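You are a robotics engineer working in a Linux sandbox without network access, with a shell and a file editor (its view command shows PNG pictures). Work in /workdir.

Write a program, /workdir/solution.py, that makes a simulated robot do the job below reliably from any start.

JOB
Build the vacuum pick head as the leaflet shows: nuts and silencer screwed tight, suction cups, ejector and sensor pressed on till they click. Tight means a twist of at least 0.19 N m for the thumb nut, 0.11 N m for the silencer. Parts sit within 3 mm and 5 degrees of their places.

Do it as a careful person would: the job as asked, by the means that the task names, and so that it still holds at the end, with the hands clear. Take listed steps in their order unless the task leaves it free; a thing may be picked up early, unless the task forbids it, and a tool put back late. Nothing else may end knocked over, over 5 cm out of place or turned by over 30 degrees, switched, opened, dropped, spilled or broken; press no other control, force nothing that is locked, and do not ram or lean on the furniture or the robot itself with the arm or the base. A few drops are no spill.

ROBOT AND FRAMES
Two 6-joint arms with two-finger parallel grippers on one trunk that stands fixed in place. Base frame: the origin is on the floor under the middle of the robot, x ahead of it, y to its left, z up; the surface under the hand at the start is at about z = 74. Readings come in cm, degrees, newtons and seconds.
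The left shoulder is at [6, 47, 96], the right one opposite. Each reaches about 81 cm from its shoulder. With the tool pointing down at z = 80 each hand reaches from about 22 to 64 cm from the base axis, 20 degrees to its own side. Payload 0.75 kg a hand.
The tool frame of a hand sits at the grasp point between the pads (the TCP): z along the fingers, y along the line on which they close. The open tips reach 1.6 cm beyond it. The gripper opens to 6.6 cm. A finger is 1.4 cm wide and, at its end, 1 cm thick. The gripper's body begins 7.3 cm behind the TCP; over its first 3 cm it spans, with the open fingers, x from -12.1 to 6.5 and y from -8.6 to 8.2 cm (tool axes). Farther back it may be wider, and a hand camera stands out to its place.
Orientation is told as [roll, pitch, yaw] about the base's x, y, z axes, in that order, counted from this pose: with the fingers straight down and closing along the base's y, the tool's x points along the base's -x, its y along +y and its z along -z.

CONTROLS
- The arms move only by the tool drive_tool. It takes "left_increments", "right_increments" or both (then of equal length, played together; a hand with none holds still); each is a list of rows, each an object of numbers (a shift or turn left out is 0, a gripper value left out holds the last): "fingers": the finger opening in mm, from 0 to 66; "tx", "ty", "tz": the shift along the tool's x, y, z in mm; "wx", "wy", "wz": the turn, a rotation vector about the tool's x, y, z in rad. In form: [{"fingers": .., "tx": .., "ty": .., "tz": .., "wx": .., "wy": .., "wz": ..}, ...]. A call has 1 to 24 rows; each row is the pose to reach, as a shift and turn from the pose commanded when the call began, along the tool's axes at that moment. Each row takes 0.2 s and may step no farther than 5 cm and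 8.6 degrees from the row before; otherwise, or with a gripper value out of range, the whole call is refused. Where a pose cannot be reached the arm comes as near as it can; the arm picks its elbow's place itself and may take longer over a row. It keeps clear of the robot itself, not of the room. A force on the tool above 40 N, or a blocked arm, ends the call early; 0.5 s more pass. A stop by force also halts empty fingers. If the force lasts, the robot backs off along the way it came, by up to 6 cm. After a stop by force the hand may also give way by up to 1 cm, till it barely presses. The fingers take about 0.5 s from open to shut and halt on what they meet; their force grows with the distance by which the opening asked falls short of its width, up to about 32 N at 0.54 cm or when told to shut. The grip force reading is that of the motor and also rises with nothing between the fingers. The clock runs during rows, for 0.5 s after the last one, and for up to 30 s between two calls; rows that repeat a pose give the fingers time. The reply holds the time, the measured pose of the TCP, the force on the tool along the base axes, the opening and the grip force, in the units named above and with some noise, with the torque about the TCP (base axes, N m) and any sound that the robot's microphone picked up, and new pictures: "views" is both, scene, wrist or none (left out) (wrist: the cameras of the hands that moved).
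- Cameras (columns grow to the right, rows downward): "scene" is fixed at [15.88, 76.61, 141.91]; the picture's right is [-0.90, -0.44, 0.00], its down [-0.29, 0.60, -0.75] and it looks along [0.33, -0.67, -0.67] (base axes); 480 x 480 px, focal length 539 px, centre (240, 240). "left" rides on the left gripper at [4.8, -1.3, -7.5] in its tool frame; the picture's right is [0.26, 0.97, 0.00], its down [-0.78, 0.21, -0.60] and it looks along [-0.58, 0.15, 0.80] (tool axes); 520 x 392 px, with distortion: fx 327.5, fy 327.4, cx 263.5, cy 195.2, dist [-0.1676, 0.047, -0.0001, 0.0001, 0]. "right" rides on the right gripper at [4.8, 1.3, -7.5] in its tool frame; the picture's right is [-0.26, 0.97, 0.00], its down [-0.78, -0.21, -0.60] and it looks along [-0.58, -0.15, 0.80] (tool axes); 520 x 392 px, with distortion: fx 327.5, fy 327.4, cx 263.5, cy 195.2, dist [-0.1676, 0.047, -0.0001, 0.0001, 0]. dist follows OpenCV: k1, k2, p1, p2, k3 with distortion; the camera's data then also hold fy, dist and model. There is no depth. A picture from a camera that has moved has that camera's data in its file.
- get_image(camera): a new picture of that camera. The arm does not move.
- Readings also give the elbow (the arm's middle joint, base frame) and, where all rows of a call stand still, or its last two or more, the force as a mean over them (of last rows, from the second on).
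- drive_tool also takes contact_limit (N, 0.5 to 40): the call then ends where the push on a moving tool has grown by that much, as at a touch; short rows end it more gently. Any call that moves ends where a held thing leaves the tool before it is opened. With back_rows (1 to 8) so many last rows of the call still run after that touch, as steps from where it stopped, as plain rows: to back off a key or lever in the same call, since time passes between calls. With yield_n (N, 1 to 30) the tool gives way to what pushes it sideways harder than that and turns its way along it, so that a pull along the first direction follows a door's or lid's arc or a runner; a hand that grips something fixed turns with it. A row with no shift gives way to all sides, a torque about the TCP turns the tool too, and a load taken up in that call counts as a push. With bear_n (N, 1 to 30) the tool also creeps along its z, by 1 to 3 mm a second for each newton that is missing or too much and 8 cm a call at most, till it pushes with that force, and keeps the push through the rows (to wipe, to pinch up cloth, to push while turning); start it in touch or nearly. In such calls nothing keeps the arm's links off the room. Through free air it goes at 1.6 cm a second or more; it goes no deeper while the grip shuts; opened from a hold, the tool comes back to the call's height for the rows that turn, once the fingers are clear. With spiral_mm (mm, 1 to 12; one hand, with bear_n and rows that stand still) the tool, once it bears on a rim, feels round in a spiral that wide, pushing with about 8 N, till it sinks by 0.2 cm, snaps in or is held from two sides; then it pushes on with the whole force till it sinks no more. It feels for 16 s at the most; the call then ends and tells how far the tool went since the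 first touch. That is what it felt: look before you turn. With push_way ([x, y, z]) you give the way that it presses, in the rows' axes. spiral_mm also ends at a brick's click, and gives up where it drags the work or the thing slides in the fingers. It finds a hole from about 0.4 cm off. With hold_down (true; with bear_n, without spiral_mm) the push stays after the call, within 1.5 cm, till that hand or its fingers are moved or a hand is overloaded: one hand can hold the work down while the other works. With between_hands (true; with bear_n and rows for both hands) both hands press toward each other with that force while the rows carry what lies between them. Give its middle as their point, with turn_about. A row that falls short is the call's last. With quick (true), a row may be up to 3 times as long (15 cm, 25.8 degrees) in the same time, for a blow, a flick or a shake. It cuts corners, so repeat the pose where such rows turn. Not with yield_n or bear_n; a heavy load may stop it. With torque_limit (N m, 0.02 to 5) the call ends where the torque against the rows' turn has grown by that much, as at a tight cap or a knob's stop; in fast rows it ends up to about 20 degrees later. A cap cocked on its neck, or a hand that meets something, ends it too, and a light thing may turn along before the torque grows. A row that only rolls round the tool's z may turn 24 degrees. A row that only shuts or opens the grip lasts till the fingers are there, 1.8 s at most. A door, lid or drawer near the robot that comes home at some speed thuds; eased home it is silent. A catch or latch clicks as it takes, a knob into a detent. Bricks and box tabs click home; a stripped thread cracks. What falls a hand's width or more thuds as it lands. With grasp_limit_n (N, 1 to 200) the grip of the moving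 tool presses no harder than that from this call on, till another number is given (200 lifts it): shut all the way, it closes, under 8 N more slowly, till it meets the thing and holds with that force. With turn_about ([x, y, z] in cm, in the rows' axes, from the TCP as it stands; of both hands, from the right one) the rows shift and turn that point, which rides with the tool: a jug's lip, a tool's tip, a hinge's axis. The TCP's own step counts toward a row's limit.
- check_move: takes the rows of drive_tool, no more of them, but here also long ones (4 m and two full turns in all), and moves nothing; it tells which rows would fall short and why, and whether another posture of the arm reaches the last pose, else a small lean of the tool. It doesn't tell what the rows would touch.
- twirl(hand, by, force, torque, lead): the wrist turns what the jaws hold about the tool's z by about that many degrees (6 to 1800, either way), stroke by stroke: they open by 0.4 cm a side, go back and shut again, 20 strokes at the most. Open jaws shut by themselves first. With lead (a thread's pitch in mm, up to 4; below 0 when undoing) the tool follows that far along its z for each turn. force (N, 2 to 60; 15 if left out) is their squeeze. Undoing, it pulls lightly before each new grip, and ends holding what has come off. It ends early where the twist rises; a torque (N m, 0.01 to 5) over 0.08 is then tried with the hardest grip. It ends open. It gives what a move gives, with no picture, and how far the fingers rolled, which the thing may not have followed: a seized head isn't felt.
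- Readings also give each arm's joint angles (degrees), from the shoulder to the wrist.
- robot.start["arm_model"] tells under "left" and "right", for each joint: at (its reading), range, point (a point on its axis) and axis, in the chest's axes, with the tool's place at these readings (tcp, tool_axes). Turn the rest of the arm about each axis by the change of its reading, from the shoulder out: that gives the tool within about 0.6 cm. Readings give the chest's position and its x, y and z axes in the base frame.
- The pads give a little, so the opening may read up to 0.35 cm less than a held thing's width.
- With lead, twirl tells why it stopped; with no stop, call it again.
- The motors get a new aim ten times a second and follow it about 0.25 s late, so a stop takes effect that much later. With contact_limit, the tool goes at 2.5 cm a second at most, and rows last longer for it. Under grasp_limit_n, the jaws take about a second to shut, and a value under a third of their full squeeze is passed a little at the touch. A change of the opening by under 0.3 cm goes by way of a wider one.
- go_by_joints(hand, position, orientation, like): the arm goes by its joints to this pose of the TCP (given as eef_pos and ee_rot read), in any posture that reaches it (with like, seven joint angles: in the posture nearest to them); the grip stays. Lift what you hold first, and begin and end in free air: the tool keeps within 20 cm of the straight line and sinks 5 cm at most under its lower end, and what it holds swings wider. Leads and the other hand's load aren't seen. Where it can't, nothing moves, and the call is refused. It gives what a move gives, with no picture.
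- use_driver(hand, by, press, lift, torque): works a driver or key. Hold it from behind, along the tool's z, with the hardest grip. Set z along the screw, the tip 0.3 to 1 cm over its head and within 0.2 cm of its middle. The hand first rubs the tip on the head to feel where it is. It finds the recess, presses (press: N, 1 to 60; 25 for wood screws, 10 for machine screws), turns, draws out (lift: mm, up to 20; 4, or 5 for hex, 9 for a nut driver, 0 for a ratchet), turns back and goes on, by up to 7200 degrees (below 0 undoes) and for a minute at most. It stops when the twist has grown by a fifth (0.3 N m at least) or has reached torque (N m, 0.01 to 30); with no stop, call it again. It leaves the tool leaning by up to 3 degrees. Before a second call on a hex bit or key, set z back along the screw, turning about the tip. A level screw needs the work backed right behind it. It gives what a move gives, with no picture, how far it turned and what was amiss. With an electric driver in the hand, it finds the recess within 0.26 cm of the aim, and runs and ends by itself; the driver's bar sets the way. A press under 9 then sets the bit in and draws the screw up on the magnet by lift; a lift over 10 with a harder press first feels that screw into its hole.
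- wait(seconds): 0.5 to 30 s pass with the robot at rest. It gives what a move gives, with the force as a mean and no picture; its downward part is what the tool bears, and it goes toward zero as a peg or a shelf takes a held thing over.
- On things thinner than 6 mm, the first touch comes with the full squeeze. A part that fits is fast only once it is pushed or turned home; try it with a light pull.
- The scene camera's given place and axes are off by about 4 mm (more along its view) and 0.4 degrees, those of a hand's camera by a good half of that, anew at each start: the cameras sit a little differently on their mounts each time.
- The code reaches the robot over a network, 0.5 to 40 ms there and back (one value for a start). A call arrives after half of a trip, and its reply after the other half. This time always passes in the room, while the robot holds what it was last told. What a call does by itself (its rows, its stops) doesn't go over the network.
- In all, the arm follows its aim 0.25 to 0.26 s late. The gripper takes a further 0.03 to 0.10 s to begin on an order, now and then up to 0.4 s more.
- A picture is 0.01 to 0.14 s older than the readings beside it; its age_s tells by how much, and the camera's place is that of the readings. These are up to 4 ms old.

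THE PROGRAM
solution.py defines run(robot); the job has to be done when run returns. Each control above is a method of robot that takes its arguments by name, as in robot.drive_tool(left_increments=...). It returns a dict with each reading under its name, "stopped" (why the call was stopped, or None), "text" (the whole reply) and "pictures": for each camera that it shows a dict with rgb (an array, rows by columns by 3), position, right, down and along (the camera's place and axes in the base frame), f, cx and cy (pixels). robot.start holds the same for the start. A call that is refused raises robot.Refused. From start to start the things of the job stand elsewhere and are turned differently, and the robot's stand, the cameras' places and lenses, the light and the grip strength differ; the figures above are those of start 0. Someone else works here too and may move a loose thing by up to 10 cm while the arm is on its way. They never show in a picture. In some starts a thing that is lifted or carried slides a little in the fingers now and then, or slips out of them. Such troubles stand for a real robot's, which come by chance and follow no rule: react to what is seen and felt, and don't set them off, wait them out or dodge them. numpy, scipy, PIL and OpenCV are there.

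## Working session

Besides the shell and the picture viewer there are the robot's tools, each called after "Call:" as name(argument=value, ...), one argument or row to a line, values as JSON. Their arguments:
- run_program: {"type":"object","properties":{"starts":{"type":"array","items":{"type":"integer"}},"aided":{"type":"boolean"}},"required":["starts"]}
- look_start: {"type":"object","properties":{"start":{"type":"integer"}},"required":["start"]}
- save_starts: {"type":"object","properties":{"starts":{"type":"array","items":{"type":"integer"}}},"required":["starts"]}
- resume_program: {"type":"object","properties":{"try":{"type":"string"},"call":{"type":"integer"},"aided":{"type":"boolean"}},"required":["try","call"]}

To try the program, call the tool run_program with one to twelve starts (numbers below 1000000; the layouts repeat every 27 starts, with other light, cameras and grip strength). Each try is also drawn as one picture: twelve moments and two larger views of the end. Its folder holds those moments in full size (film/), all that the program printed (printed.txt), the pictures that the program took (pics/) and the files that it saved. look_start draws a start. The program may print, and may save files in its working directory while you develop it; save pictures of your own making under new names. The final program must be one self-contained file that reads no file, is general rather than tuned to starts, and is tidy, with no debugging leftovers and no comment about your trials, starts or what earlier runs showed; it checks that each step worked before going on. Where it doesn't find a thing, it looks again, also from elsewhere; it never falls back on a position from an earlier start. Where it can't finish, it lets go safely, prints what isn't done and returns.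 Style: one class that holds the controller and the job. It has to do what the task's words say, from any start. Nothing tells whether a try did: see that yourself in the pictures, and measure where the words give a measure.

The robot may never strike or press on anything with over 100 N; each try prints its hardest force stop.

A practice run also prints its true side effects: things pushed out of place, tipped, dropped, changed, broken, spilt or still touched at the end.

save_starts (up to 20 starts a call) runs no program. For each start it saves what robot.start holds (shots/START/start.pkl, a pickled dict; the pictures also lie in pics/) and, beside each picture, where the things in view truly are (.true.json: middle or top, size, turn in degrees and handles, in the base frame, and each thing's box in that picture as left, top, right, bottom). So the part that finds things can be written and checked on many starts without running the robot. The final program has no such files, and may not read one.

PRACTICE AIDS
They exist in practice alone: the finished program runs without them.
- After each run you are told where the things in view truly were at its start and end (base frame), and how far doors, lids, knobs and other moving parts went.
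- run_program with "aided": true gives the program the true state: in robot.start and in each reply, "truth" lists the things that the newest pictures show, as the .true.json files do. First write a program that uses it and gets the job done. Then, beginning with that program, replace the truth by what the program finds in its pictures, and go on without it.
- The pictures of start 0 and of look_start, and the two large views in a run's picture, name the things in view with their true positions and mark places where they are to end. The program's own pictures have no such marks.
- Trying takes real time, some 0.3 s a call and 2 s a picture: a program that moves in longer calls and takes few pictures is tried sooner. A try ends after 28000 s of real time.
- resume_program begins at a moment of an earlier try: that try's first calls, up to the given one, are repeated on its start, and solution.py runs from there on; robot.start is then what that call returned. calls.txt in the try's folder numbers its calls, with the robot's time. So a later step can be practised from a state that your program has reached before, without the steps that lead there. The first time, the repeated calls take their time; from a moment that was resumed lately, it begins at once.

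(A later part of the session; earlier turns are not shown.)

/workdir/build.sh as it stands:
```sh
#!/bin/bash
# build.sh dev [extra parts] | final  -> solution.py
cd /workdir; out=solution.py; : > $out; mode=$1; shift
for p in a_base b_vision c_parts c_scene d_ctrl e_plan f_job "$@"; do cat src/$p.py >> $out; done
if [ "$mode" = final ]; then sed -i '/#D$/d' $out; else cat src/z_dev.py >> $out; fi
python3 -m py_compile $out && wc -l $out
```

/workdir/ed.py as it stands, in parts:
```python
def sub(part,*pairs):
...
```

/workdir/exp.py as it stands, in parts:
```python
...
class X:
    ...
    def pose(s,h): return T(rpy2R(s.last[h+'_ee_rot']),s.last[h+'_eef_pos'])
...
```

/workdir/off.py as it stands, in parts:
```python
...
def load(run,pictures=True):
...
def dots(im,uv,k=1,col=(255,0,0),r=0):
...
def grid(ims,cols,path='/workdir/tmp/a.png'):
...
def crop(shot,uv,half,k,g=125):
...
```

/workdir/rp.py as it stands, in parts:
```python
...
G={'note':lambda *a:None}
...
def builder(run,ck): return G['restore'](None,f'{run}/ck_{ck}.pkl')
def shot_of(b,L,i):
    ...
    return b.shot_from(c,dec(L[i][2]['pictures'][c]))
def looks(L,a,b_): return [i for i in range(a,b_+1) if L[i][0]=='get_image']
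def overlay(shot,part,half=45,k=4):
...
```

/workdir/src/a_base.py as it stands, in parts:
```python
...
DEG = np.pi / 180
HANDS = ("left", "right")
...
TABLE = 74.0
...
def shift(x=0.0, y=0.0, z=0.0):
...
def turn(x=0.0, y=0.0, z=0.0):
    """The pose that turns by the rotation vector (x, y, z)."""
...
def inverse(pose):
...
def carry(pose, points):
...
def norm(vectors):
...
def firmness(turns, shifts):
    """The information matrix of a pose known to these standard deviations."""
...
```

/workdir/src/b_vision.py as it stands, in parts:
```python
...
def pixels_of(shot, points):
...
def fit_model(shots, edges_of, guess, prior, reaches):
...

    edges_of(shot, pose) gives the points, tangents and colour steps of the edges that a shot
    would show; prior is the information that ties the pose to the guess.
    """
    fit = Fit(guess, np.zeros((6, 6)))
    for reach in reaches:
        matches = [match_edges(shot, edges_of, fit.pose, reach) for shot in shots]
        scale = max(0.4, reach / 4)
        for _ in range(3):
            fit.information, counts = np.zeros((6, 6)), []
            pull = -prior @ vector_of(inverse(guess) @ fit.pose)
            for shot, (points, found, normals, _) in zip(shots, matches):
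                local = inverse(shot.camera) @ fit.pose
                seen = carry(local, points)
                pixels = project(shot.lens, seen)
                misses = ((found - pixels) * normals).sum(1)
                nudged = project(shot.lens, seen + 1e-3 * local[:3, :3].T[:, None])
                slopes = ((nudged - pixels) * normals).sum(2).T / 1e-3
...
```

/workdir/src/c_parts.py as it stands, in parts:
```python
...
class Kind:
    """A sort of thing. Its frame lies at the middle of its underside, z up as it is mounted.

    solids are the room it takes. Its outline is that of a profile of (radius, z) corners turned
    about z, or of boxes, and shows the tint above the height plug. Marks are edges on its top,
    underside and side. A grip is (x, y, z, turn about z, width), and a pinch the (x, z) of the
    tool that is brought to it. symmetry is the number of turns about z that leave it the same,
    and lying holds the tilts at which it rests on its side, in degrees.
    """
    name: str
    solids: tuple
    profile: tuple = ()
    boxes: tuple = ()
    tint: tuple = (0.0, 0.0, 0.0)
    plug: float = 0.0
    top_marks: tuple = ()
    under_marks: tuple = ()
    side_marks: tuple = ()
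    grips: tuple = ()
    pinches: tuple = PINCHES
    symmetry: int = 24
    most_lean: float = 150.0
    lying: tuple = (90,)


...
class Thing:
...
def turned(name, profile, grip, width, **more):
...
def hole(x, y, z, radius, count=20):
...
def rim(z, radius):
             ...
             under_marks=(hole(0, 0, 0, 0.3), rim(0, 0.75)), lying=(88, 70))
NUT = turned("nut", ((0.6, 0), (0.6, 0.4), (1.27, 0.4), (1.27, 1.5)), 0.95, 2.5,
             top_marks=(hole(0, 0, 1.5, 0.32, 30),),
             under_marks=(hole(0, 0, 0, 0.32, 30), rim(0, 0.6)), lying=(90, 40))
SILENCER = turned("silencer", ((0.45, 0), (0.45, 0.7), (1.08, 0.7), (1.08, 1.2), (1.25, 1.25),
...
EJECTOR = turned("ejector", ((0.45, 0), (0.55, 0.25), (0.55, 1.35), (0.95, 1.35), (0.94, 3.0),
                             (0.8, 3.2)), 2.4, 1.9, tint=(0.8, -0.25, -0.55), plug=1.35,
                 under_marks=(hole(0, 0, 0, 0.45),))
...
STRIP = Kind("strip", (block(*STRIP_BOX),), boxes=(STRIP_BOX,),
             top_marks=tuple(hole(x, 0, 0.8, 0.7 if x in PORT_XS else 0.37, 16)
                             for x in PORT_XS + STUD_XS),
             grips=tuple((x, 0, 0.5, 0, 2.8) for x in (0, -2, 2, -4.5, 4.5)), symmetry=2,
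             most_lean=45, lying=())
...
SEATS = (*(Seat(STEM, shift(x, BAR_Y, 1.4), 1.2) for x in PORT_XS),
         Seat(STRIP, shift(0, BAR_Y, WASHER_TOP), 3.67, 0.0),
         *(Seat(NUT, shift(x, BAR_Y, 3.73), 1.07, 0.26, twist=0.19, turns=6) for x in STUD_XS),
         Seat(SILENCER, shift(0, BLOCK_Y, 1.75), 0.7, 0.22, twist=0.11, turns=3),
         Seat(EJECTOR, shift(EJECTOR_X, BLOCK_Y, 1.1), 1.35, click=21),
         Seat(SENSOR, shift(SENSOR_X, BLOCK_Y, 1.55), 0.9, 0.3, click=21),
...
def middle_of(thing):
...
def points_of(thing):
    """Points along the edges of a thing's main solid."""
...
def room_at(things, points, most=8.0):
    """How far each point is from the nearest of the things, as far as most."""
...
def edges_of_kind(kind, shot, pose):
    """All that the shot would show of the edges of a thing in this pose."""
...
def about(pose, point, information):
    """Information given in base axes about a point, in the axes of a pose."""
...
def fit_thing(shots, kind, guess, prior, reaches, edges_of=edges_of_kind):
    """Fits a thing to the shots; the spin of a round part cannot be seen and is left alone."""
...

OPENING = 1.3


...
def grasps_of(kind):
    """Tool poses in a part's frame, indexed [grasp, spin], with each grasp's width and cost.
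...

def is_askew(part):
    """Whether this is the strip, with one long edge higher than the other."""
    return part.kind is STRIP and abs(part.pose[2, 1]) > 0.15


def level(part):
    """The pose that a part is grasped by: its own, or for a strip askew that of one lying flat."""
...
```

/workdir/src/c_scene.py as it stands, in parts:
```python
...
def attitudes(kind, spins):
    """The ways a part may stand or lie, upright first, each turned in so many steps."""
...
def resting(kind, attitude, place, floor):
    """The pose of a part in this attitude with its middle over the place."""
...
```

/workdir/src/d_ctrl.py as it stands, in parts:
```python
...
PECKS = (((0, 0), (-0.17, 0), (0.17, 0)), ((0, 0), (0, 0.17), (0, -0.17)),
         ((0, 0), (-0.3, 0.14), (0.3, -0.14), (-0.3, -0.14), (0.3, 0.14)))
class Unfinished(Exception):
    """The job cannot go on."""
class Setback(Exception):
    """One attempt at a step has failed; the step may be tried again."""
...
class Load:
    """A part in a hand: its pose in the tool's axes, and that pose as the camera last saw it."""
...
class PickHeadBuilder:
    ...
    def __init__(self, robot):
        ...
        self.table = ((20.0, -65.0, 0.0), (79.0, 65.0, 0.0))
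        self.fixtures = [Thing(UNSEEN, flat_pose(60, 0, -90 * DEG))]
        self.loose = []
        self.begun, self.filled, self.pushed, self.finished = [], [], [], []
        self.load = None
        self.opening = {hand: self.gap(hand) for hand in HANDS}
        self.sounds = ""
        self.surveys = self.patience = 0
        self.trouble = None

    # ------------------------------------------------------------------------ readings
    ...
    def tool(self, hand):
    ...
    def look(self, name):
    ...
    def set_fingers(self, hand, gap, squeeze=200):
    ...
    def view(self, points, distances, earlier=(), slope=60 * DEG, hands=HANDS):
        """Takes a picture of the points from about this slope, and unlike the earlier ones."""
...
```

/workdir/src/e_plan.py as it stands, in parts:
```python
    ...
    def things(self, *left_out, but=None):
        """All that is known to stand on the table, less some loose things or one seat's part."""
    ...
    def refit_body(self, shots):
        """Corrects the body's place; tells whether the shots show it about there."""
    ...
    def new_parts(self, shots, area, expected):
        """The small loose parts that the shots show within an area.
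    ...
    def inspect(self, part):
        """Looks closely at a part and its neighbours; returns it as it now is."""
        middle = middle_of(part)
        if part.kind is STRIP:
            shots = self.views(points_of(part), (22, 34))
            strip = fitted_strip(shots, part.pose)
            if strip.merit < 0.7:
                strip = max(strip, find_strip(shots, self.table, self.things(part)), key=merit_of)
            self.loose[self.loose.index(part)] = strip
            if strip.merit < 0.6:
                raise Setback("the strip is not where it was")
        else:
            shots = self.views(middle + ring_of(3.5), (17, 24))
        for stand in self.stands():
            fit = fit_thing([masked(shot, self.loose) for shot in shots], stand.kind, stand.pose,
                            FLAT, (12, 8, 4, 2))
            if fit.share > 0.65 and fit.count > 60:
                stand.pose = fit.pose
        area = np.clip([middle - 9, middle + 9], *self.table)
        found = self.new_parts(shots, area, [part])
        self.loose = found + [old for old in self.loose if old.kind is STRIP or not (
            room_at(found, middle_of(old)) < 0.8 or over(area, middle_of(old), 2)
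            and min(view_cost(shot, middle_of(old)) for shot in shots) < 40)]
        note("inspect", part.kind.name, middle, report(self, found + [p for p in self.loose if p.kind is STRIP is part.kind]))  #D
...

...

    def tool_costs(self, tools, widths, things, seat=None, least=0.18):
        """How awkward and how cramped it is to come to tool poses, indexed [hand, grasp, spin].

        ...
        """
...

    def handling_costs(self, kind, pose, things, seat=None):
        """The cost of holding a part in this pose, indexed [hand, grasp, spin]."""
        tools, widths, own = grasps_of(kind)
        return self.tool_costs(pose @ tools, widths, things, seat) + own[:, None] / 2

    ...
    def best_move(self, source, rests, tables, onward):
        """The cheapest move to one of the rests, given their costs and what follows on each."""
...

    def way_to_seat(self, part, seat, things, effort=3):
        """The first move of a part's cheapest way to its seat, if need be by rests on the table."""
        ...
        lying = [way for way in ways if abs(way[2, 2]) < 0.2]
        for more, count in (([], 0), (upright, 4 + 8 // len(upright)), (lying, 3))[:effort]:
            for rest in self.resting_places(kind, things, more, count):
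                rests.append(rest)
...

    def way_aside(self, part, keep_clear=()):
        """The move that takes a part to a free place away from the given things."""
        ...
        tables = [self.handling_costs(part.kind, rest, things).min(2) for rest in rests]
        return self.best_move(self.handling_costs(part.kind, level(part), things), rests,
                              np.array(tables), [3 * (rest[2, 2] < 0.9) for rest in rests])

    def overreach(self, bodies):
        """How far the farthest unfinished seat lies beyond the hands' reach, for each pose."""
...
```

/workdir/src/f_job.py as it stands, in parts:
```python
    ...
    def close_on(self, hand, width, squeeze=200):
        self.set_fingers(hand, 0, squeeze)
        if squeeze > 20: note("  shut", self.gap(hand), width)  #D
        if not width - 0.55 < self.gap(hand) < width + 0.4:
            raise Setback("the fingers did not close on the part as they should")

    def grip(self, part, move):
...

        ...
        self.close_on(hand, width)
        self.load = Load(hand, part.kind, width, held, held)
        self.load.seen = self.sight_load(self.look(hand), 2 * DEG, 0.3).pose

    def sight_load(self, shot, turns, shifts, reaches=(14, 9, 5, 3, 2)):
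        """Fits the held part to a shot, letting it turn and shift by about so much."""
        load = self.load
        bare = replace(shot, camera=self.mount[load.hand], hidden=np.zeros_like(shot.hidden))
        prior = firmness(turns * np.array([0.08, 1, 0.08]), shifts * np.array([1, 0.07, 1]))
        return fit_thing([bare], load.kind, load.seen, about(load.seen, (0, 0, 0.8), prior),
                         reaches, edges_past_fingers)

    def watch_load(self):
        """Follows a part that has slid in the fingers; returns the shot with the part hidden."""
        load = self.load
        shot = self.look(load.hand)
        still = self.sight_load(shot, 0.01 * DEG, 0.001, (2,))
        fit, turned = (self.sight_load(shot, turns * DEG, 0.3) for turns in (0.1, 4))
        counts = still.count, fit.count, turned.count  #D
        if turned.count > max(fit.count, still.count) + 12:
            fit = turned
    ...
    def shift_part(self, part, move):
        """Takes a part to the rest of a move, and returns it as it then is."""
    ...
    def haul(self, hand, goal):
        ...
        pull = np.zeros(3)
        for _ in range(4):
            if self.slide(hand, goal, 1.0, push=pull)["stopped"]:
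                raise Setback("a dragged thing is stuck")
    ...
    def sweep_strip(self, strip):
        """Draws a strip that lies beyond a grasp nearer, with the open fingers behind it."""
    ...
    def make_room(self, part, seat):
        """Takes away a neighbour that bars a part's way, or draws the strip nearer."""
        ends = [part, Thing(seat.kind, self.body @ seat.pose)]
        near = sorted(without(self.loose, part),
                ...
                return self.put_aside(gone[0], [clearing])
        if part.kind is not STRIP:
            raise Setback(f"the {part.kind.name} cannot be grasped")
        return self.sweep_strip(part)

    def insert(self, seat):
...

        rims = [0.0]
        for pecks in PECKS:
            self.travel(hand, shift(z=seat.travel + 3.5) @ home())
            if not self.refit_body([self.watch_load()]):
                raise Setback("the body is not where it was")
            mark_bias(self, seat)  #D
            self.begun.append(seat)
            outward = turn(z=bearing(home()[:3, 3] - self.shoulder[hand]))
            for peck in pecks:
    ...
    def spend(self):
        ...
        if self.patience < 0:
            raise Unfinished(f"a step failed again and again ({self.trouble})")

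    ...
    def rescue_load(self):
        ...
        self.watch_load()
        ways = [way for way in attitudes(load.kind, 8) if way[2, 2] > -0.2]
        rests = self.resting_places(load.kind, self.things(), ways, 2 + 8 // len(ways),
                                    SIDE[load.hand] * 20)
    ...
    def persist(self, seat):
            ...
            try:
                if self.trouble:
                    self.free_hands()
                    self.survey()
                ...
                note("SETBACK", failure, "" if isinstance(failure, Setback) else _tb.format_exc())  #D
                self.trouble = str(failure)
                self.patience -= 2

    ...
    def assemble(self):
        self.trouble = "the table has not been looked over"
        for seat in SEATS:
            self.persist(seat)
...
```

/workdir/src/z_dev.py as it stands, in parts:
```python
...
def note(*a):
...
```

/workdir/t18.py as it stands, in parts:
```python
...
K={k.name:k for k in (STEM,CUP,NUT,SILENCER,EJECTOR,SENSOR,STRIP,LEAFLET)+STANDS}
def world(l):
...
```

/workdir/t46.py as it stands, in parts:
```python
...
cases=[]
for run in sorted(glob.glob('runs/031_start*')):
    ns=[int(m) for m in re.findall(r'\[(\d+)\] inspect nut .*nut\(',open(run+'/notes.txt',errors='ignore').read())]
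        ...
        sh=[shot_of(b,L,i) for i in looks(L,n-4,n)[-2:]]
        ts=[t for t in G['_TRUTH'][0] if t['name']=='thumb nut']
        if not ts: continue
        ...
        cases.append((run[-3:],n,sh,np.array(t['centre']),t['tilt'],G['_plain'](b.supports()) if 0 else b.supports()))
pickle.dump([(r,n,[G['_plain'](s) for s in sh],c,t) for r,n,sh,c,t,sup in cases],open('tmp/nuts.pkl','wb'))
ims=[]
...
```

View /workdir/tmp/a.png

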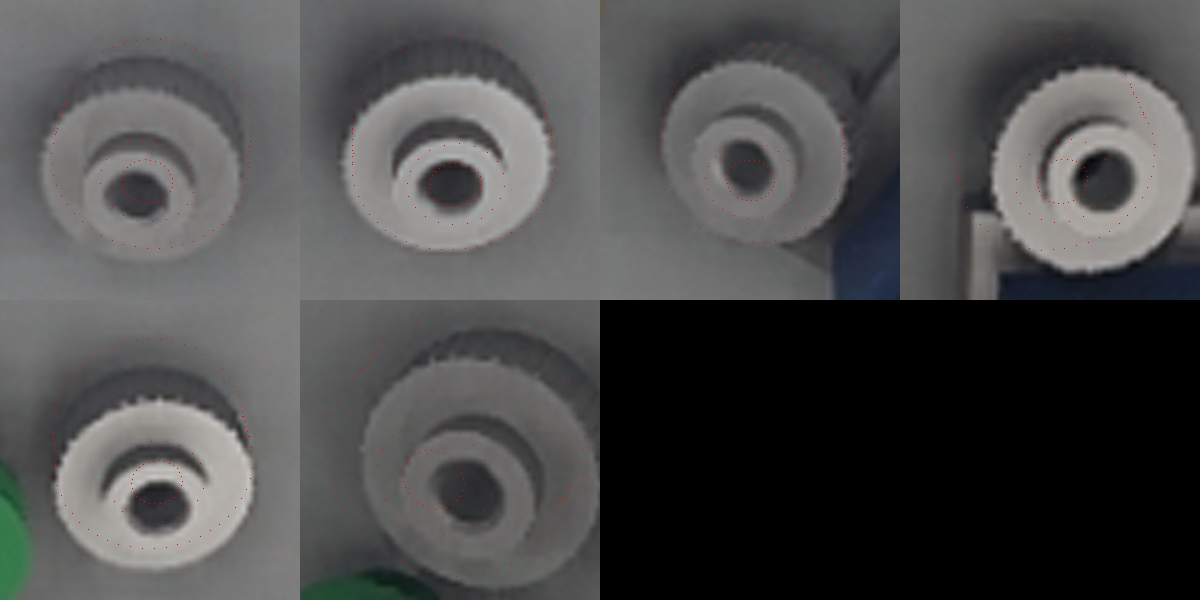

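```bash
cd /workdir; cat > t47.py <<'E'
from rp import *
import itertools
cases=[(r,n,[G['_rich'](s) for s in sh],c,t) for r,n,sh,c,t in pickle.load(open('tmp/nuts.pkl','rb'))]
inv=[x for x in cases if x[4]==180]
def kind_of(rb,hb,rh,R=1.27):
    return turned("nut", ((rb, 0), (rb, hb), (R, hb), (R, 1.5)), 0.95, 2.5, top_marks=(hole(0, 0, 1.5, 0.32, 30),), under_marks=(hole(0, 0, 0, rh, 30), rim(0, rb)), lying=(90, 40))
def best(kind,sh,c):
    out=[]
    for dx,dy in ((0,0),(.3,0),(-.3,0),(0,.3),(0,-.3)):
        g=resting(kind,turn(np.pi),c+(dx,dy,0),TABLE)
        prior=firmness((.2*DEG,.2*DEG,20*DEG),(1,1,.15))
        out.append(fit_thing(sh,kind,g,about(g,middle_of(Thing(kind,g)),prior),(8,5,3,2)))
    return max(out,key=lambda f:f.share)
res=[]
for rb,hb,rh in itertools.product((.6,.65,.7),(.4,.5,.6),(.32,.36,.4)):
    k=kind_of(rb,hb,rh); fs=[best(k,sh,c) for r,n,sh,c,t in inv]
    res.append((np.mean([f.share for f in fs]),rb,hb,rh,[round(f.share,2) for f in fs],[round(f.pose[2,3]-TABLE,2) for f in fs]))
for x in sorted(res,reverse=True)[:8]: print(x)
_,rb,hb,rh,*_=max(res); k=kind_of(rb,hb,rh)
def ov(s,p):
    uv=pixels_of(s,middle_of(p)); im,f=crop(s,uv,30,5); e=edges_of_kind(p.kind,s,p.pose)
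    return dots(im,f(pixels_of(s,carry(p.pose,e[0]))),r=1)
grid([ov(s,Thing(k,best(k,sh,c).pose)) for r,n,sh,c,t in inv for s in sh],4)
E
python3 t47.py
```

```text
(np.float64(0.9458333333333333), 0.7, 0.4, 0.36, [np.float64(0.95), np.float64(0.94)], [np.float64(1.59), np.float64(1.45)])
(np.float64(0.936707733941034), 0.7, 0.5, 0.36, [np.float64(0.95), np.float64(0.93)], [np.float64(1.63), np.float64(1.5)])
(np.float64(0.93125), 0.7, 0.4, 0.4, [np.float64(0.93), np.float64(0.93)], [np.float64(1.59), np.float64(1.47)])
(np.float64(0.9279661016949152), 0.7, 0.5, 0.4, [np.float64(0.93), np.float64(0.92)], [np.float64(1.63), np.float64(1.51)])
(np.float64(0.9261323173337132), 0.65, 0.5, 0.36, [np.float64(0.93), np.float64(0.92)], [np.float64(1.63), np.float64(1.49)])
(np.float64(0.9208333333333334), 0.65, 0.4, 0.4, [np.float64(0.91), np.float64(0.93)], [np.float64(1.59), np.float64(1.46)])
(np.float64(0.9196695627403504), 0.65, 0.5, 0.4, [np.float64(0.91), np.float64(0.93)], [np.float64(1.63), np.float64(1.51)])
(np.float64(0.9125), 0.65, 0.4, 0.36, [np.float64(0.92), np.float64(0.9)], [np.float64(1.59), np.float64(1.44)])
```

View /workdir/tmp/a.png

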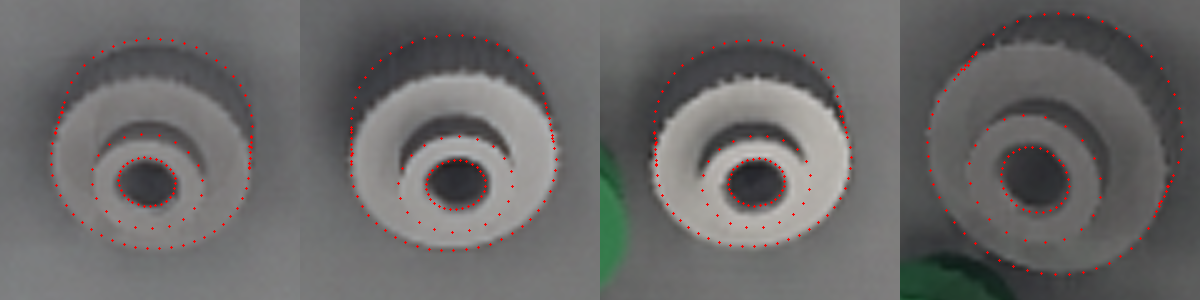

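```bash
cd /workdir; cat t44.py; cat ed.py; for s in 162 166 169 172 184 165 171 187 164 168; do echo "== $s"; grep -a -E "DROP|SETBACK" runs/031_start$s/notes.txt | cut -c1-130 | head -7; done
```

```text
"""how many lying poses have no way to the seat"""
from t18 import *
def one(a):
    l,k=a; b=world(l); b.finished=[]; b.begun=[]; rng=np.random.default_rng(l); K_=K[k]; seat=[s for s in SEATS if s.kind is K_][0]; out=[]
    b.loose=[p for p in b.loose if p.kind is not STRIP]
    while len(out)<6:
        xy=rng.uniform((22,-55),(74,50)); att=turn(z=rng.uniform(0,6.28))@turn(K_.lying[0]*DEG)
        p=Thing(K_,resting(K_,att,xy,TABLE))
        if room_at(b.things(),points_of(p)).min()<.5 or min(norm(xy-b.shoulder[h][:2]) for h in HANDS)>72: continue
        t=time.time(); m=b.way_to_seat(p,seat,b.things()); w=grasps_of(K_)[1][m.grasp]
        out.append(f'{m.cost:.0f}'+('E' if w!=K_.grips[0][4] and w>2.85 or w<2 and k in('cup','nut') else '')+(f'@{xy.round()}' if m.cost>40 else '')+f'({time.time()-t:.0f}s)')
    return f'L{l} {k} '+' '.join(out)
from multiprocessing import Pool
with Pool(2) as P:
    for o in P.imap(one,[(l,k) for l in (0,5,17,9,13,16) for k in ('stem',)]): print(o,flush=True)
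def sub(part,*pairs):
    p=f'/workdir/src/{part}.py'; s=open(p).read()
    for a,b in zip(pairs[::2],pairs[1::2]):
        assert s.count(a)==1,(s.count(a),a[:80]); s=s.replace(a,b)
    open(p,'w').write(s)
def block(part,start,end,new):
    """replace from the line holding start up to (not including) the text end"""
    p=f'/workdir/src/{part}.py'; s=open(p).read()
    assert s.count(start)==1,(s.count(start),start); i=s.index(start); j=s.index(end,i+len(start)) if end else len(s)
    open(p,'w').write(s[:i]+new+s[j:])
== 162
[237] SETBACK the nut is not where it was 
[580] DROP ejector [43.17 -1.13 87.31] 8 15 on body [-4.28 -1.51 16.93]
[582] SETBACK the ejector has slipped 
[612] SETBACK the ejector cannot be grasped 
[641] SETBACK the ejector cannot be grasped 
[670] SETBACK the ejector cannot be grasped 
[699] SETBACK the ejector cannot be grasped 
== 166
[282] DROP strip [ 48.93 -17.66  83.97] 8 14 on body [-11.87   5.09  11.52]
[284] SETBACK the strip has slipped 
[351] DROP strip [ 45.3  -13.93  82.9 ] 2 8 on body [-8.44  1.13 10.47]
[353] SETBACK the strip has slipped 
[392] DROP strip [ 43.45 -12.07  84.35] 2 5 on body [-2.3   0.55 11.81]
[394] SETBACK the strip has slipped 
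[423] SETBACK the strip is not where it was 
== 169
[235] DROP strip [ 35.51 -13.54  83.97] 15 16 on body [ 4.42 -2.54 11.77]
[237] SETBACK the strip has slipped 
[267] SETBACK the strip is not where it was 
[297] SETBACK the strip is not where it was 
[327] SETBACK the strip is not where it was 
[356] SETBACK the strip is not where it was 
[385] SETBACK the strip is not where it was 
== 172
[389] DROP nut [33.48 -7.95 80.51] 1 5 on body [15.2  -9.16  8.64]
[391] SETBACK the nut has slipped 
[690] DROP cup [54.9  43.83 81.78] 2 16 on body [-36.78  12.04  10.54]
[692] SETBACK the cup has slipped 
[777] SETBACK the cup cannot be grasped 
[807] SETBACK the cup cannot be grasped 
[837] SETBACK the cup cannot be grasped 
== 184
[231] DROP strip [ 57.06 -27.29  87.83] 7 18 on body [ 35.21 -10.35  15.44]
[233] SETBACK the strip has slipped 
[352] DROP nut [28.58  1.47 82.89] 2 7 on body [-5.42 -7.98 11.07]
[354] SETBACK the nut has slipped 
[483] DROP nut [ 34.55 -12.41  83.55] 3 9 on body [  8.98 -14.45  11.75]
[485] SETBACK the nut has slipped 
[659] SETBACK the fingers did not close on the part as they should 
== 165
[344] DROP nut [40.93 10.79 83.57] 13 24 on body [18.34  2.15 11.75]
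[346] SETBACK the nut has slipped 
[509] SETBACK the fingers did not close on the part as they should 
[543] SETBACK the nut cannot be grasped on its seat 
[575] SETBACK the nut has not stayed on its seat 
[605] SETBACK the nut is not where it was 
[635] SETBACK the nut is not where it was 
== 171
[377] DROP nut [ 54.98 -20.05  82.18] 10 11 on body [12.41 -2.98 10.28]
[379] SETBACK the nut has slipped 
[493] SETBACK the nut is not where it was 
[528] SETBACK the nut has not stayed on its seat 
[553] SETBACK no nut is to be seen 
[582] SETBACK the nut is not where it was 
[612] SETBACK the nut is not where it was 
== 187
[1] SETBACK in calibration
[148] DROP stem [47.86 11.47 86.2 ] 10 17 on body [13.86 -0.52 15.87]
[150] SETBACK the stem has slipped 
[250] DROP stem [34.51 14.75 83.23] 14 29 on body [10.22  8.84 10.13]
[252] SETBACK the stem has slipped 
[386] DROP nut [ 27.26 -21.97  77.17] 0 7 on body [-25.17  -4.87   5.58]
[388] SETBACK the nut has slipped 
== 164
[324] DROP strip [ 55.62 -15.36  88.07] 10 25 on body [23.72  6.33 15.7 ]
[326] SETBACK the strip has slipped 
[367] SETBACK the fingers did not close on the part as they should 
[654] DROP silencer [ 44.32 -14.43  83.48] 3 8 on body [16.37 -4.45 10.57]
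[656] SETBACK the silencer has slipped 
== 168
[610] DROP sensor [ 36.1  -45.72  77.12] 0 14 on body [38.26 10.66  6.33]
[612] SETBACK the sensor has slipped 
```

```bash
cd /workdir; python3 - <<'E'
from ed import *
sub('c_parts','''NUT = turned("nut", ((0.6, 0), (0.6, 0.4), (1.27, 0.4), (1.27, 1.5)), 0.95, 2.5,
             top_marks=(hole(0, 0, 1.5, 0.32, 30),),
             under_marks=(hole(0, 0, 0, 0.32, 30), rim(0, 0.6)), lying=(90, 40))''','''NUT = turned("nut", ((0.68, 0), (0.68, 0.43), (1.27, 0.43), (1.27, 1.5)), 0.95, 2.5,
             top_marks=(hole(0, 0, 1.5, 0.32, 30),),
             under_marks=(hole(0, 0, 0, 0.37, 30), rim(0, 0.68)), lying=(90, 40))''')
E
cat > t48.py <<'E'
from rp import *
ims=[]
for run,calls,name in (('162',(608,612),'ejector cartridge'),('166',(419,423),'retaining strip'),('172',(773,777),'suction cup')):
    r='runs/031_start'+run; L=load(r); b=builder(r,'3')
    for i in looks(L,*calls)[-2:]:
        s=shot_of(b,L,i); ims.append(cv2.resize(view(s),(416,314)))
    print(run,[(t['centre'],t['tilt'],t['yaw']) for t in G['_TRUTH'][0] if t['name'] in(name,'pick head body','pick head leaflet')])
grid(ims,3)
E
python3 t48.py; cat t18.py | head -30; grep -a -A12 "^\[394\]" runs/031_start166/notes.txt | cut -c1-200; tail -3 runs/031_start166/notes.txt | cut -c1-200
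```

```text
162 [([42.0, 2.7, 76.4], 0, 77.0), ([40.9, -2.3, 75.5], 90, -29.0)]
166 [([36.4, -13.4, 76.4], 0, -179.0), ([43.8, -13.1, 76.0], 60, -179.0)]
172 [([42.4, 6.4, 76.4], 0, -91.0), ([59.3, 43.4, 75.0], 180, -178.0), ([39.5, 3.9, 81.0], 0, -136.0), ([39.6, 8.9, 81.0], 0, -156.0), ([39.7, 13.9, 81.0], 0, -175.0)]
from sv import *
G=G_of('a_base','b_vision','c_parts','c_scene','d_ctrl','e_plan'); globals().update({k:v for k,v in G.items() if k[0]!='_'})
cv2.setNumThreads(1); G['note']=lambda *a:None
K={k.name:k for k in (STEM,CUP,NUT,SILENCER,EJECTOR,SENSOR,STRIP,LEAFLET)+STANDS}
def world(l):
    S,T,body,off,offsets,mount,shoulder=pickle.load(open(f'tmp/sv{l}.pkl','rb')); table,P=pickle.load(open(f'tmp/scene{l}.pkl','rb'))
    b=object.__new__(PickHeadBuilder); b.offsets,b.mount,b.shoulder,b.body,b.table=offsets,mount,shoulder,body,table; b.filled=[]; b.fixtures=[]; b.loose=[]
    for n,p,m in P:
        t=Thing(K[n],p,m)
        if K[n] in STANDS+(LEAFLET,): b.fixtures.append(t)
        elif sum(x.kind is t.kind for x in b.loose)<sum(s.kind is t.kind for s in SEATS):
            tt=min(T,key=lambda q:norm(middle_of(t)-q['centre']))
            if tt['tilt']<3 and t.kind is not STRIP: t.pose=flat_pose(*(tt['centre']+off)[:2],tt['yaw']*DEG,tt['foot_top_z'][0])
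            if t.kind is STRIP and tt['tilt']<6: t.pose=t.pose@turn(-np.arcsin(t.pose[2,1])); t.pose[2,3]=max(t.pose[2,3],74)
            b.loose.append(t)
    return b
if __name__=='__main__':
  for l in runs():
    b=world(l); st=[t for t in b.loose if t.kind is STRIP][0]; c=b.handling_costs(STRIP,st.pose,b.things(st)); g=np.unravel_index(c.argmin(),c.shape)
    bad=[(t.kind.name,middle_of(t)[:2].round()) for t in b.loose if t is not st and not np.isfinite(b.handling_costs(t.kind,t.pose,b.things(t))).any()]
    print(l,'body',b.body[:2,3].round(),round(bearing(b.body[:3,0])/DEG),'over %.1f'%b.overreach(b.body),'| strip',st.pose[:3,3].round(1),round(bearing(st.pose[:3,0])/DEG),'roll %.0f'%(np.arcsin(st.pose[2,1])/DEG),'r %.0f'%norm((st.pose[:3,3]-b.shoulder['right'])[:2]),'cost %.1f'%c.min(),bad)
[394] SETBACK the strip has slipped 
[419]   body [-0.07  0.02 -0.  ] 537 0.91
[419] survey lea(78,-15,0.0 m0.76) ste(34,25,-0.0 m1.00) fit(41,-32,-0.1 m0.97) str(60,-35,0.0 m0.79) str(37,-9,0.4 m0.43) cup(37,0,-0.1 m1.00) eje(42,0,-0.1 m1.00) cup(56,5,0.1 m0.99) cup(48,31,0.0 m
[423] SETBACK the strip is not where it was 
[449]   body [-0.19 -0.09 -0.02] 1026 0.85
[449] survey lea(77,-16,0.0 m0.72) ste(34,25,0.1 m0.66) fit(41,-31,-0.0 m0.94) str(60,-35,0.0 m0.78) str(37,-9,1.9 t34 m0.45) cup(57,5,-0.1 m0.99) cup(36,0,0.0 m0.98) cup(48,31,0.1 m0.98) eje(42,0,-0.
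[454] SETBACK the strip is not where it was 
[480]   body [0.28 0.12 0.04] 429 0.77
[480] survey lea(78,-15,0.0 m0.79) ste(34,25,-0.0 m1.00) fit(41,-32,-0.1 m0.98) str(60,-35,-0.0 m0.83) str(37,-9,0.0 t2 m0.42) eje(42,-0,-0.1 m1.00) cup(37,0,-0.1 m0.98) cup(57,5,-0.2 m0.96) sen(52,-3
[484] inspect strip [37.18 -8.87 74.4 ] eje(42,-0,-0.1 m1.00) cup(37,0,-0.1 m0.99) nut(28,0,-0.1 m0.98) str(35,59,0.7 t15 m0.93)
[484] SHIFT strip left cost 3.8 lean 0/15 grip [0.   0.   1.75] -> [44. 52. 74.] 1.0
[487]   sight strip [-0.09 -0.39  0.02] 0.5 17 0.12
[487] SETBACK the strip is not where it was 
[575] survey lea(78,-15,0.0 m0.78) ste(34,25,-0.0 m1.00) fit(41,-32,-0.1 m0.97) str(60,-35,0.0 m0.79) str(37,-9,0.4 m0.42) eje(42,0,-0.1 m1.00) cup(56,5,-0.1 m0.99) cup(37,0,-0.1 m0.98) cup(48,31,0.1 
[579] SETBACK the strip is not where it was 
[580] real 1414 s, cpu 291 s
```

View /workdir/tmp/a.png

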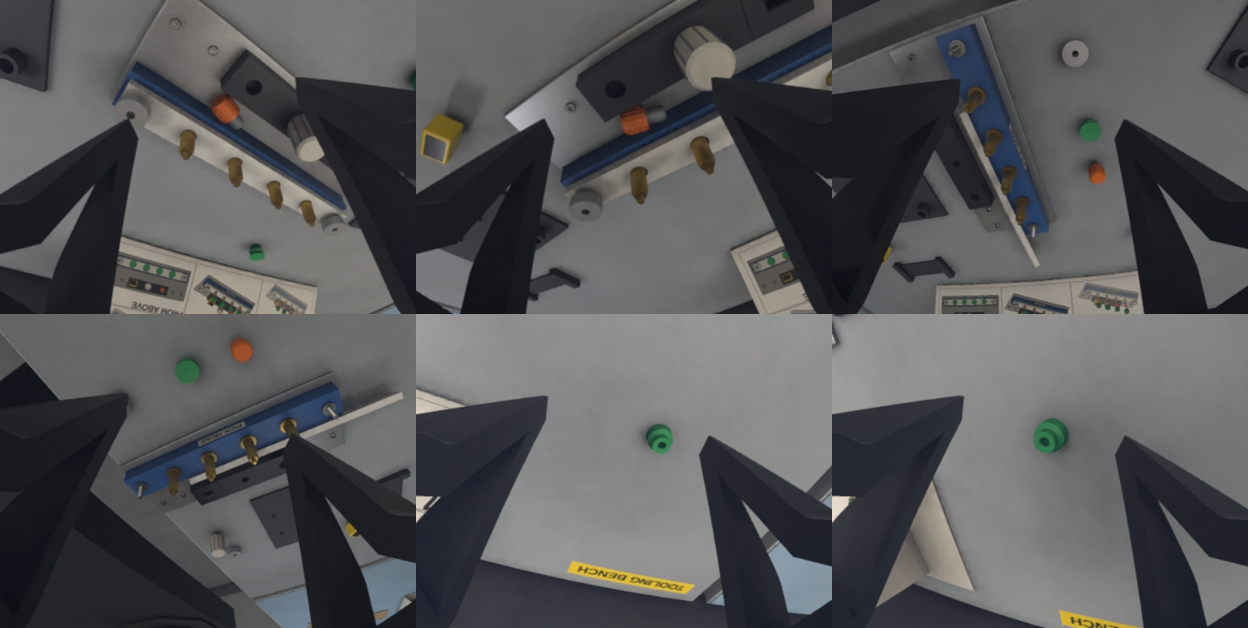

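```bash
cd /workdir; grep -a -E "^\[(7[0-9][0-9]|69[0-9])\] (inspect|SHIFT|FETCH|SETBACK|  placed)" runs/031_start172/notes.txt | cut -c1-160; cat > t49.py <<'E'
"""plans for parts upside down"""
from t18 import *
def one(a):
    l,k=a; b=world(l); b.finished=[]; b.begun=[]; rng=np.random.default_rng(l); K_=K[k]; seat=[s for s in SEATS if s.kind is K_][0]; out=[]
    b.loose=[p for p in b.loose if p.kind is not STRIP]
    if b.overreach(b.body)>0: return f'L{l} overreach'
    while len(out)<3:
        xy=rng.uniform((24,-55),(66,50)); att=turn(z=rng.uniform(0,6.28))@turn(np.pi)
        p=Thing(K_,resting(K_,att,xy,TABLE))
        if room_at(b.things(),points_of(p)).min()<1.5 or min(norm(xy-b.shoulder[h][:2]) for h in HANDS)>66: continue
        t=time.time(); s=''
        for step in range(5):
            m=b.way_to_seat(p,seat,b.things()); s+=f'{m.cost:.0f}'
            if m.rest is None or np.isinf(m.cost): break
            s+='>%.1f>'%m.rest[2,2]; p=Thing(K_,m.rest)
        out.append(s+f'@{xy.round()}({time.time()-t:.0f}s)')
    return f'L{l} {k} '+' '.join(out)
from multiprocessing import Pool
with Pool(2) as P:
    for o in P.imap(one,[(l,k) for l in (0,5) for k in ('nut','cup','silencer','ejector','sensor')]): print(o,flush=True)
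E
timeout 550 python3 t49.py
```

```text
[692] SETBACK the cup has slipped 
[722] inspect cup [56.28 14.15 74.83] cup(56,14,-0.1 m1.00)
[722] FETCH cup left cost 1.9 lean 8/7 grip [-0.14  0.08  2.64] -> seat
[751] inspect cup [28.07 17.33 74.95] cup(28,17,0.1 m1.00)
[751] FETCH cup left cost 2.0 lean 0/0 grip [0.   0.   2.65] -> seat
[777] inspect cup [58.86 44.39 74.81] cup(59,44,1.7 t180 m0.82)
[777] SETBACK the cup cannot be grasped 
L0 nut 21>0.0>10>1.0>1@[63. 31.](11s) inf@[ 60. -51.](5s) 21>0.0>10>1.0>1@[31. 36.](10s)
L0 cup 16>0.0>5@[63. 31.](6s) inf@[ 60. -51.](5s) 16>0.0>5@[31. 36.](5s)
L0 silencer 16>0.0>8>1.0>0@[63. 31.](6s) 19>0.0>9>1.0>0@[ 60. -51.](10s) 17>0.0>8>1.0>0@[31. 36.](6s)
L0 ejector 20>0.0>10@[63. 31.](10s) inf@[ 60. -51.](5s) 20>0.0>10@[31. 36.](10s)
L0 sensor 16>0.0>5@[63. 31.](2s) 21>0.0>10>0.0>5@[ 60. -51.](4s) 14>0.0>5@[31. 36.](2s)
L5 nut inf@[58. 30.](4s) 27>0.0>17>0.0>10>1.0>1@[ 36. -49.](13s) 27>0.0>17>0.0>10>1.0>1@[ 41. -50.](13s)
L5 cup inf@[58. 30.](5s) 23>0.0>12>0.0>5@[ 36. -49.](10s) 23>0.0>12>0.0>5@[ 41. -50.](9s)
L5 silencer 24>0.0>15>0.0>8>1.0>0@[58. 30.](9s) 20>0.0>10>1.0>0@[ 36. -49.](8s) 20>0.0>10>1.0>0@[ 41. -50.](8s)
L5 ejector inf@[58. 30.](4s) 27>0.0>16>0.0>8@[ 36. -49.](8s) 27>0.0>16>0.0>8@[ 41. -50.](8s)
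L5 sensor 24>0.0>11>0.0>6@[58. 30.](3s) 22>0.0>11>0.0>6@[ 36. -49.](3s) 18>0.0>6@[ 41. -50.](2s)
```

```bash
cd /workdir; cat > t50.py <<'E'
from rp import *
import re
def upside_down(kind,pose):
    m=kind.solids[0].pose
    return pose@m@turn(np.pi)@inverse(m)
for run in sorted(glob.glob('runs/031_start*')):
    txt=open(run+'/notes.txt',errors='ignore').read()
    ev=re.findall(r'\[(\d+)\]   at grasp \[([^\]]*)\] (.*)\n\[(\d+)\]   shut ([\d.]+) 2.5\n',txt)
    if not ev: continue
    L=load(run); b=builder(run,'3')
    for n,miss,tr,n2,gap in ev:
        head=re.findall(r'(?:FETCH|SHIFT) (\w+) (\w+) cost \S+ lean (\d+)/(\d+) grip \[([^\]]*)\]',txt[:txt.index(f'[{n2}]   shut')])[-1]
        if head[0]!='nut': continue
        i=int(n2)+1
        if L[i][0]!='get_image': continue
        s=shot_of(b,L,i); h=s.hand
        t=min([t for t in G['_TRUTH'][0] if t['name']=='thumb nut'],key=lambda t:norm(t['centre']-b.tool(h)[:3,3]))
        grip=np.array(head[4].split(),float)
        tools=grasps_of(NUT)[0]; flat=tools.reshape(-1,4,4); 
        cand=flat[(norm(flat[:,:3,3]-grip)<.02)&(abs(np.degrees(np.arccos(-flat[:,2,2]))-int(head[2]))<1)]
        held=min((inverse(c) for c in cand),key=lambda H:-(b.tool(h)@H)[2,2] if int(head[2])<60 else abs((b.tool(h)@H)[2,2]))
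        held=shift(*-np.array(miss.split(),float)*(1,0,1))@held
        out=[]
        for H in (held,upside_down(NUT,held)):
            b.load=Load(h,NUT,2.5,H,H); f=b.sight_load(s,2*DEG,.3); out.append('%.2f %3d'%(f.share,f.count))
        print(run[-3:],i,'lean',head[2],'true tilt',t['tilt'],out)
E
python3 t50.py
cat > t51.py <<'E'
from rp import *
r='runs/031_start162'; L=load(r); b=builder(r,'7'); 
sh=[shot_of(b,L,i) for i in looks(L,608,612)[-2:]]
b.loose=[]; b.refit_body(sh)
c=np.array([40.9,-2.3,75.5]); area=np.array([c-9,c+9])
ps=b.new_parts(sh,area,[]); print(G['report'](b,ps)); p=[q for q in ps if q.kind is EJECTOR][0]
tools,widths,own=grasps_of(EJECTOR)
for least in (.18,.1,0,-.1,-.2,-.3):
    cst=b.tool_costs(p.pose@tools,widths,b.things(),None,least); k=np.unravel_index(cst.argmin(),cst.shape)
    print(least,np.isfinite(cst).sum(),cst.min(),widths[k[1]],(p.pose@tools[k[1],k[2]])[:3,2])
E
python3 t51.py
```

```text
162 280 lean 0 true tilt 0 ['0.86  70', '0.51  52']
162 374 lean 8 true tilt 0 ['0.78  65', '0.46  47']
162 396 lean 0 true tilt 0 ['0.96  81', '0.62  63']
164 450 lean 23 true tilt 0 ['0.96  78', '0.73  76']
164 480 lean 0 true tilt 1 ['0.95  71', '0.53  50']
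164 569 lean 0 true tilt 0 ['0.94  74', '0.58  59']
165 250 lean 0 true tilt 0 ['1.00  76', '0.56  54']
165 342 lean 23 true tilt 0 ['0.98  79', '0.67  68']
165 386 lean 0 true tilt 180 ['0.86  67', '0.92  89']
166 77 lean 0 true tilt 0 ['0.99  79', '0.64  65']
166 325 lean 8 true tilt 0 ['0.92  68', '0.52  49']
168 234 lean 0 true tilt 0 ['0.84  63', '0.58  55']
168 257 lean 0 true tilt 3 ['0.91  70', '0.45  43']
168 343 lean 38 true tilt 0 ['0.96  74', '0.63  62']
168 365 lean 0 true tilt 0 ['0.97  69', '0.62  58']
171 101 lean 0 true tilt 0 ['0.97  74', '0.65  64']
171 290 lean 0 true tilt 0 ['0.97  77', '0.66  64']
171 375 lean 0 true tilt 0 ['0.96  73', '0.65  62']
171 421 lean 0 true tilt 162 ['0.68  50', '0.82  79']
172 258 lean 0 true tilt 0 ['0.85  68', '0.50  51']
172 283 lean 0 true tilt 0 ['0.96  74', '0.63  61']
172 387 lean 0 true tilt 0 ['0.95  76', '0.65  66']
172 435 lean 0 true tilt 0 ['0.95  76', '0.61  61']
184 325 lean 0 true tilt 0 ['0.97  74', '0.60  58']
184 350 lean 0 true tilt 0 ['0.99  79', '0.63  63']
184 391 lean 0 true tilt 0 ['0.99  73', '0.63  59']
184 481 lean 0 true tilt 0 ['0.97  78', '0.65  66']
184 524 lean 0 true tilt 180 ['0.63  47', '0.89  87']
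187 385 lean 0 true tilt 0 ['0.95  76', '0.62  63']
187 429 lean 0 true tilt 0 ['0.96  77', '0.67  68']
187 540 lean 0 true tilt 1 ['0.97  78', '0.65  65']
187 563 lean 0 true tilt 0 ['0.92  69', '0.46  44']
eje(41,-2,1.7 t89 m0.80)
0.18 0 inf 1.9 [-0.84 -0.54  0.02]
0.1 0 inf 1.9 [-0.84 -0.54  0.02]
0 0 inf 1.9 [-0.84 -0.54  0.02]
-0.1 0 inf 1.9 [-0.84 -0.54  0.02]
-0.2 28 3.59351301635023 3.2 [ 0.22 -0.14 -0.97]
-0.3 28 3.59351301635023 3.2 [ 0.22 -0.14 -0.97]
```

```bash
cd /workdir; python3 - <<'E'
from ed import *
sub('c_parts','most_lean: float = 150.0','most_lean: float = 180.0',
'''def is_askew(part):''','''def upside_down(kind, pose):
    middle = kind.solids[0].pose
    return pose @ middle @ turn(np.pi) @ inverse(middle)


def is_askew(part):''')
sub('f_job','''        self.set_fingers(hand, 0, squeeze)
        if squeeze > 20: note("  shut", self.gap(hand), width)  #D
        if not width - 0.55 < self.gap(hand) < width + 0.4:
''','''        stopped = self.set_fingers(hand, 0, squeeze)["stopped"]
        if squeeze > 20: note("  shut", self.gap(hand), width)  #D
        if stopped or not width - 0.55 < self.gap(hand) < width + 0.4:
''',
'''        self.load = Load(hand, part.kind, width, held, held)
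        self.load.seen = self.sight_load(self.look(hand), 2 * DEG, 0.3).pose

    def sight_load(self, shot, turns, shifts, reaches=(14, 9, 5, 3, 2)):
        """Fits the held part to a shot, letting it turn and shift by about so much."""
        load = self.load
''','''        self.load = Load(hand, part.kind, width, held, held)
        self.check_load()

    def check_load(self):
        """Looks at a part that has just been taken; only now a nut shows surely which way is up."""
        load, shot = self.load, self.look(self.load.hand)
        fit = self.sight_load(load, shot, 2 * DEG, 0.3)
        load.seen = fit.pose
        note("  held", load.kind.name, fit.share, fit.count)  #D
        if load.kind is NUT:
            pose = upside_down(NUT, load.pose)
            flipped = replace(load, pose=pose, seen=pose)
            if self.sight_load(flipped, shot, 2 * DEG, 0.3).share > max(fit.share, 0.75):
                self.load = flipped
                raise Setback("the nut is the other way up")

    def sight_load(self, load, shot, turns, shifts, reaches=(14, 9, 5, 3, 2)):
        """Fits a held part to a shot, letting it turn and shift by about so much."""
''',
'self.sight_load(shot, 0.01 * DEG, 0.001, (2,))','self.sight_load(load, shot, 0.01 * DEG, 0.001, (2,))',
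'(self.sight_load(shot, turns * DEG, 0.3) for','(self.sight_load(load, shot, turns * DEG, 0.3) for',
'''        rims = [0.0]
        for pecks in PECKS:
''','''        rims = [0.0]
        self.begun.append(seat)
        for pecks in PECKS:
''','''            self.begun.append(seat)
            outward''','''            outward''',
'''        ways = [way for way in attitudes(load.kind, 8) if way[2, 2] > -0.2]
''','''        ways = attitudes(load.kind, 8)
''','''[3 * (rest[2, 2] < 0.9) for rest in rests]
        self.put_down''','''[3 - 3 * rest[2, 2] for rest in rests]
        self.put_down''',
'''raise Unfinished(f"a step failed again and again ({self.trouble})")''','''raise Unfinished("a step took too many tries")''',
'''                self.trouble = str(failure)
''','''                print("Setback:", failure)
                self.in_doubt = True
''','''                if self.trouble:
''','''                if self.in_doubt:
''','''                    self.trouble = None
''','''                    self.in_doubt = False
''','''        self.trouble = "the table has not been looked over"
''','',
'''        """Takes away a neighbour that bars a part's way, or draws the strip nearer."""
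''','''        """Frees a part that cannot be grasped for its seat.

        A neighbour that bars the way is taken off; else the strip is drawn nearer, and a small
        part is taken out with the fingers brushing what is round it.
        """
''','''        if part.kind is not STRIP:
            raise Setback(f"the {part.kind.name} cannot be grasped")
        return self.sweep_strip(part)
''','''        if part.kind is STRIP:
            return self.sweep_strip(part)
        return self.shift_part(part, self.way_aside(part, least=-0.3))
''')
sub('d_ctrl','        self.trouble = None\n','        self.in_doubt = True\n')
sub('e_plan','''    def handling_costs(self, kind, pose, things, seat=None):''','''    def handling_costs(self, kind, pose, things, seat=None, least=LEAST_ROOM):''',
'self.tool_costs(pose @ tools, widths, things, seat) + own','self.tool_costs(pose @ tools, widths, things, seat, least) + own',
'seat=None, least=0.18):','seat=None, least=LEAST_ROOM):',
'''        for more, count in (([], 0), (upright, 4 + 8 // len(upright)), (lying, 3))[:effort]:
''','''        inverted = [way for way in ways if max(way[2, 2], part.pose[2, 2]) < -0.5]
        stages = ([], 0), (upright, 4 + 8 // len(upright)), (lying, 3), (inverted, 6)
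        for more, count in stages[:effort]:
''','things, effort=3):','things, effort=4):','''            for _ in range(3):
                onward''','''            for _ in range(4):
                onward''',
'def way_aside(self, part, keep_clear=()):','def way_aside(self, part, keep_clear=(), least=LEAST_ROOM):',
'''        return self.best_move(self.handling_costs(part.kind, level(part), things), rests,
                              np.array(tables), [3 * (rest[2, 2] < 0.9) for rest in rests])
''','''        source = self.handling_costs(part.kind, level(part), things, least=least)
        return self.best_move(source, rests, np.array(tables),
                              [3 - 3 * rest[2, 2] for rest in rests])
''')
sub('c_parts','OPENING = 1.3\n','OPENING, LEAST_ROOM = 1.3, 0.18\n')
E
grep -n "trouble" src/*.py; timeout 550 python3 t49.py
```

```text
src/f_job.py:537:        except Unfinished as trouble:
src/f_job.py:538:            print("Stopped:", trouble)
L0 nut 21>0.0>10>1.0>1@[63. 31.](11s) 29>-1.0>21>0.0>10>1.0>1@[ 60. -51.](17s) 21>0.0>10>1.0>1@[31. 36.](11s)
L0 cup 16>0.0>5@[63. 31.](7s) 25>-1.0>16>0.0>5@[ 60. -51.](12s) 16>0.0>5@[31. 36.](6s)
L0 silencer 16>0.0>8>1.0>0@[63. 31.](7s) 19>0.0>9>1.0>0@[ 60. -51.](11s) 17>0.0>8>1.0>0@[31. 36.](7s)
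L0 ejector 20>0.0>10@[63. 31.](11s) 27>-1.0>20>0.0>10@[ 60. -51.](17s) 20>0.0>10@[31. 36.](11s)
L0 sensor 16>0.0>5@[63. 31.](3s) 20>-1.0>14>0.0>5@[ 60. -51.](6s) 14>0.0>5@[31. 36.](3s)
L5 nut 36>-1.0>27>0.0>17>0.0>10>1.0>1@[58. 30.](20s) 27>0.0>17>0.0>10>1.0>1@[ 36. -49.](14s) 27>0.0>17>0.0>10>1.0>1@[ 41. -50.](14s)
L5 cup 32>-1.0>23>0.0>12>0.0>5@[58. 30.](16s) 23>0.0>12>0.0>5@[ 36. -49.](10s) 23>0.0>12>0.0>5@[ 41. -50.](10s)
L5 silencer 24>0.0>15>0.0>8>1.0>0@[58. 30.](10s) 20>0.0>10>1.0>0@[ 36. -49.](9s) 20>0.0>10>1.0>0@[ 41. -50.](9s)
L5 ejector 34>-1.0>27>0.0>16>0.0>8@[58. 30.](15s) 27>0.0>16>0.0>8@[ 36. -49.](9s) 27>0.0>16>0.0>8@[ 41. -50.](10s)
L5 sensor 24>0.0>11>0.0>6@[58. 30.](4s) 22>0.0>11>0.0>6@[ 36. -49.](5s) 18>0.0>6@[ 41. -50.](2s)
```

```bash
cd /workdir; ./build.sh dev x_drop; cp -r src old/src_034
```

```text
2664 solution.py
```

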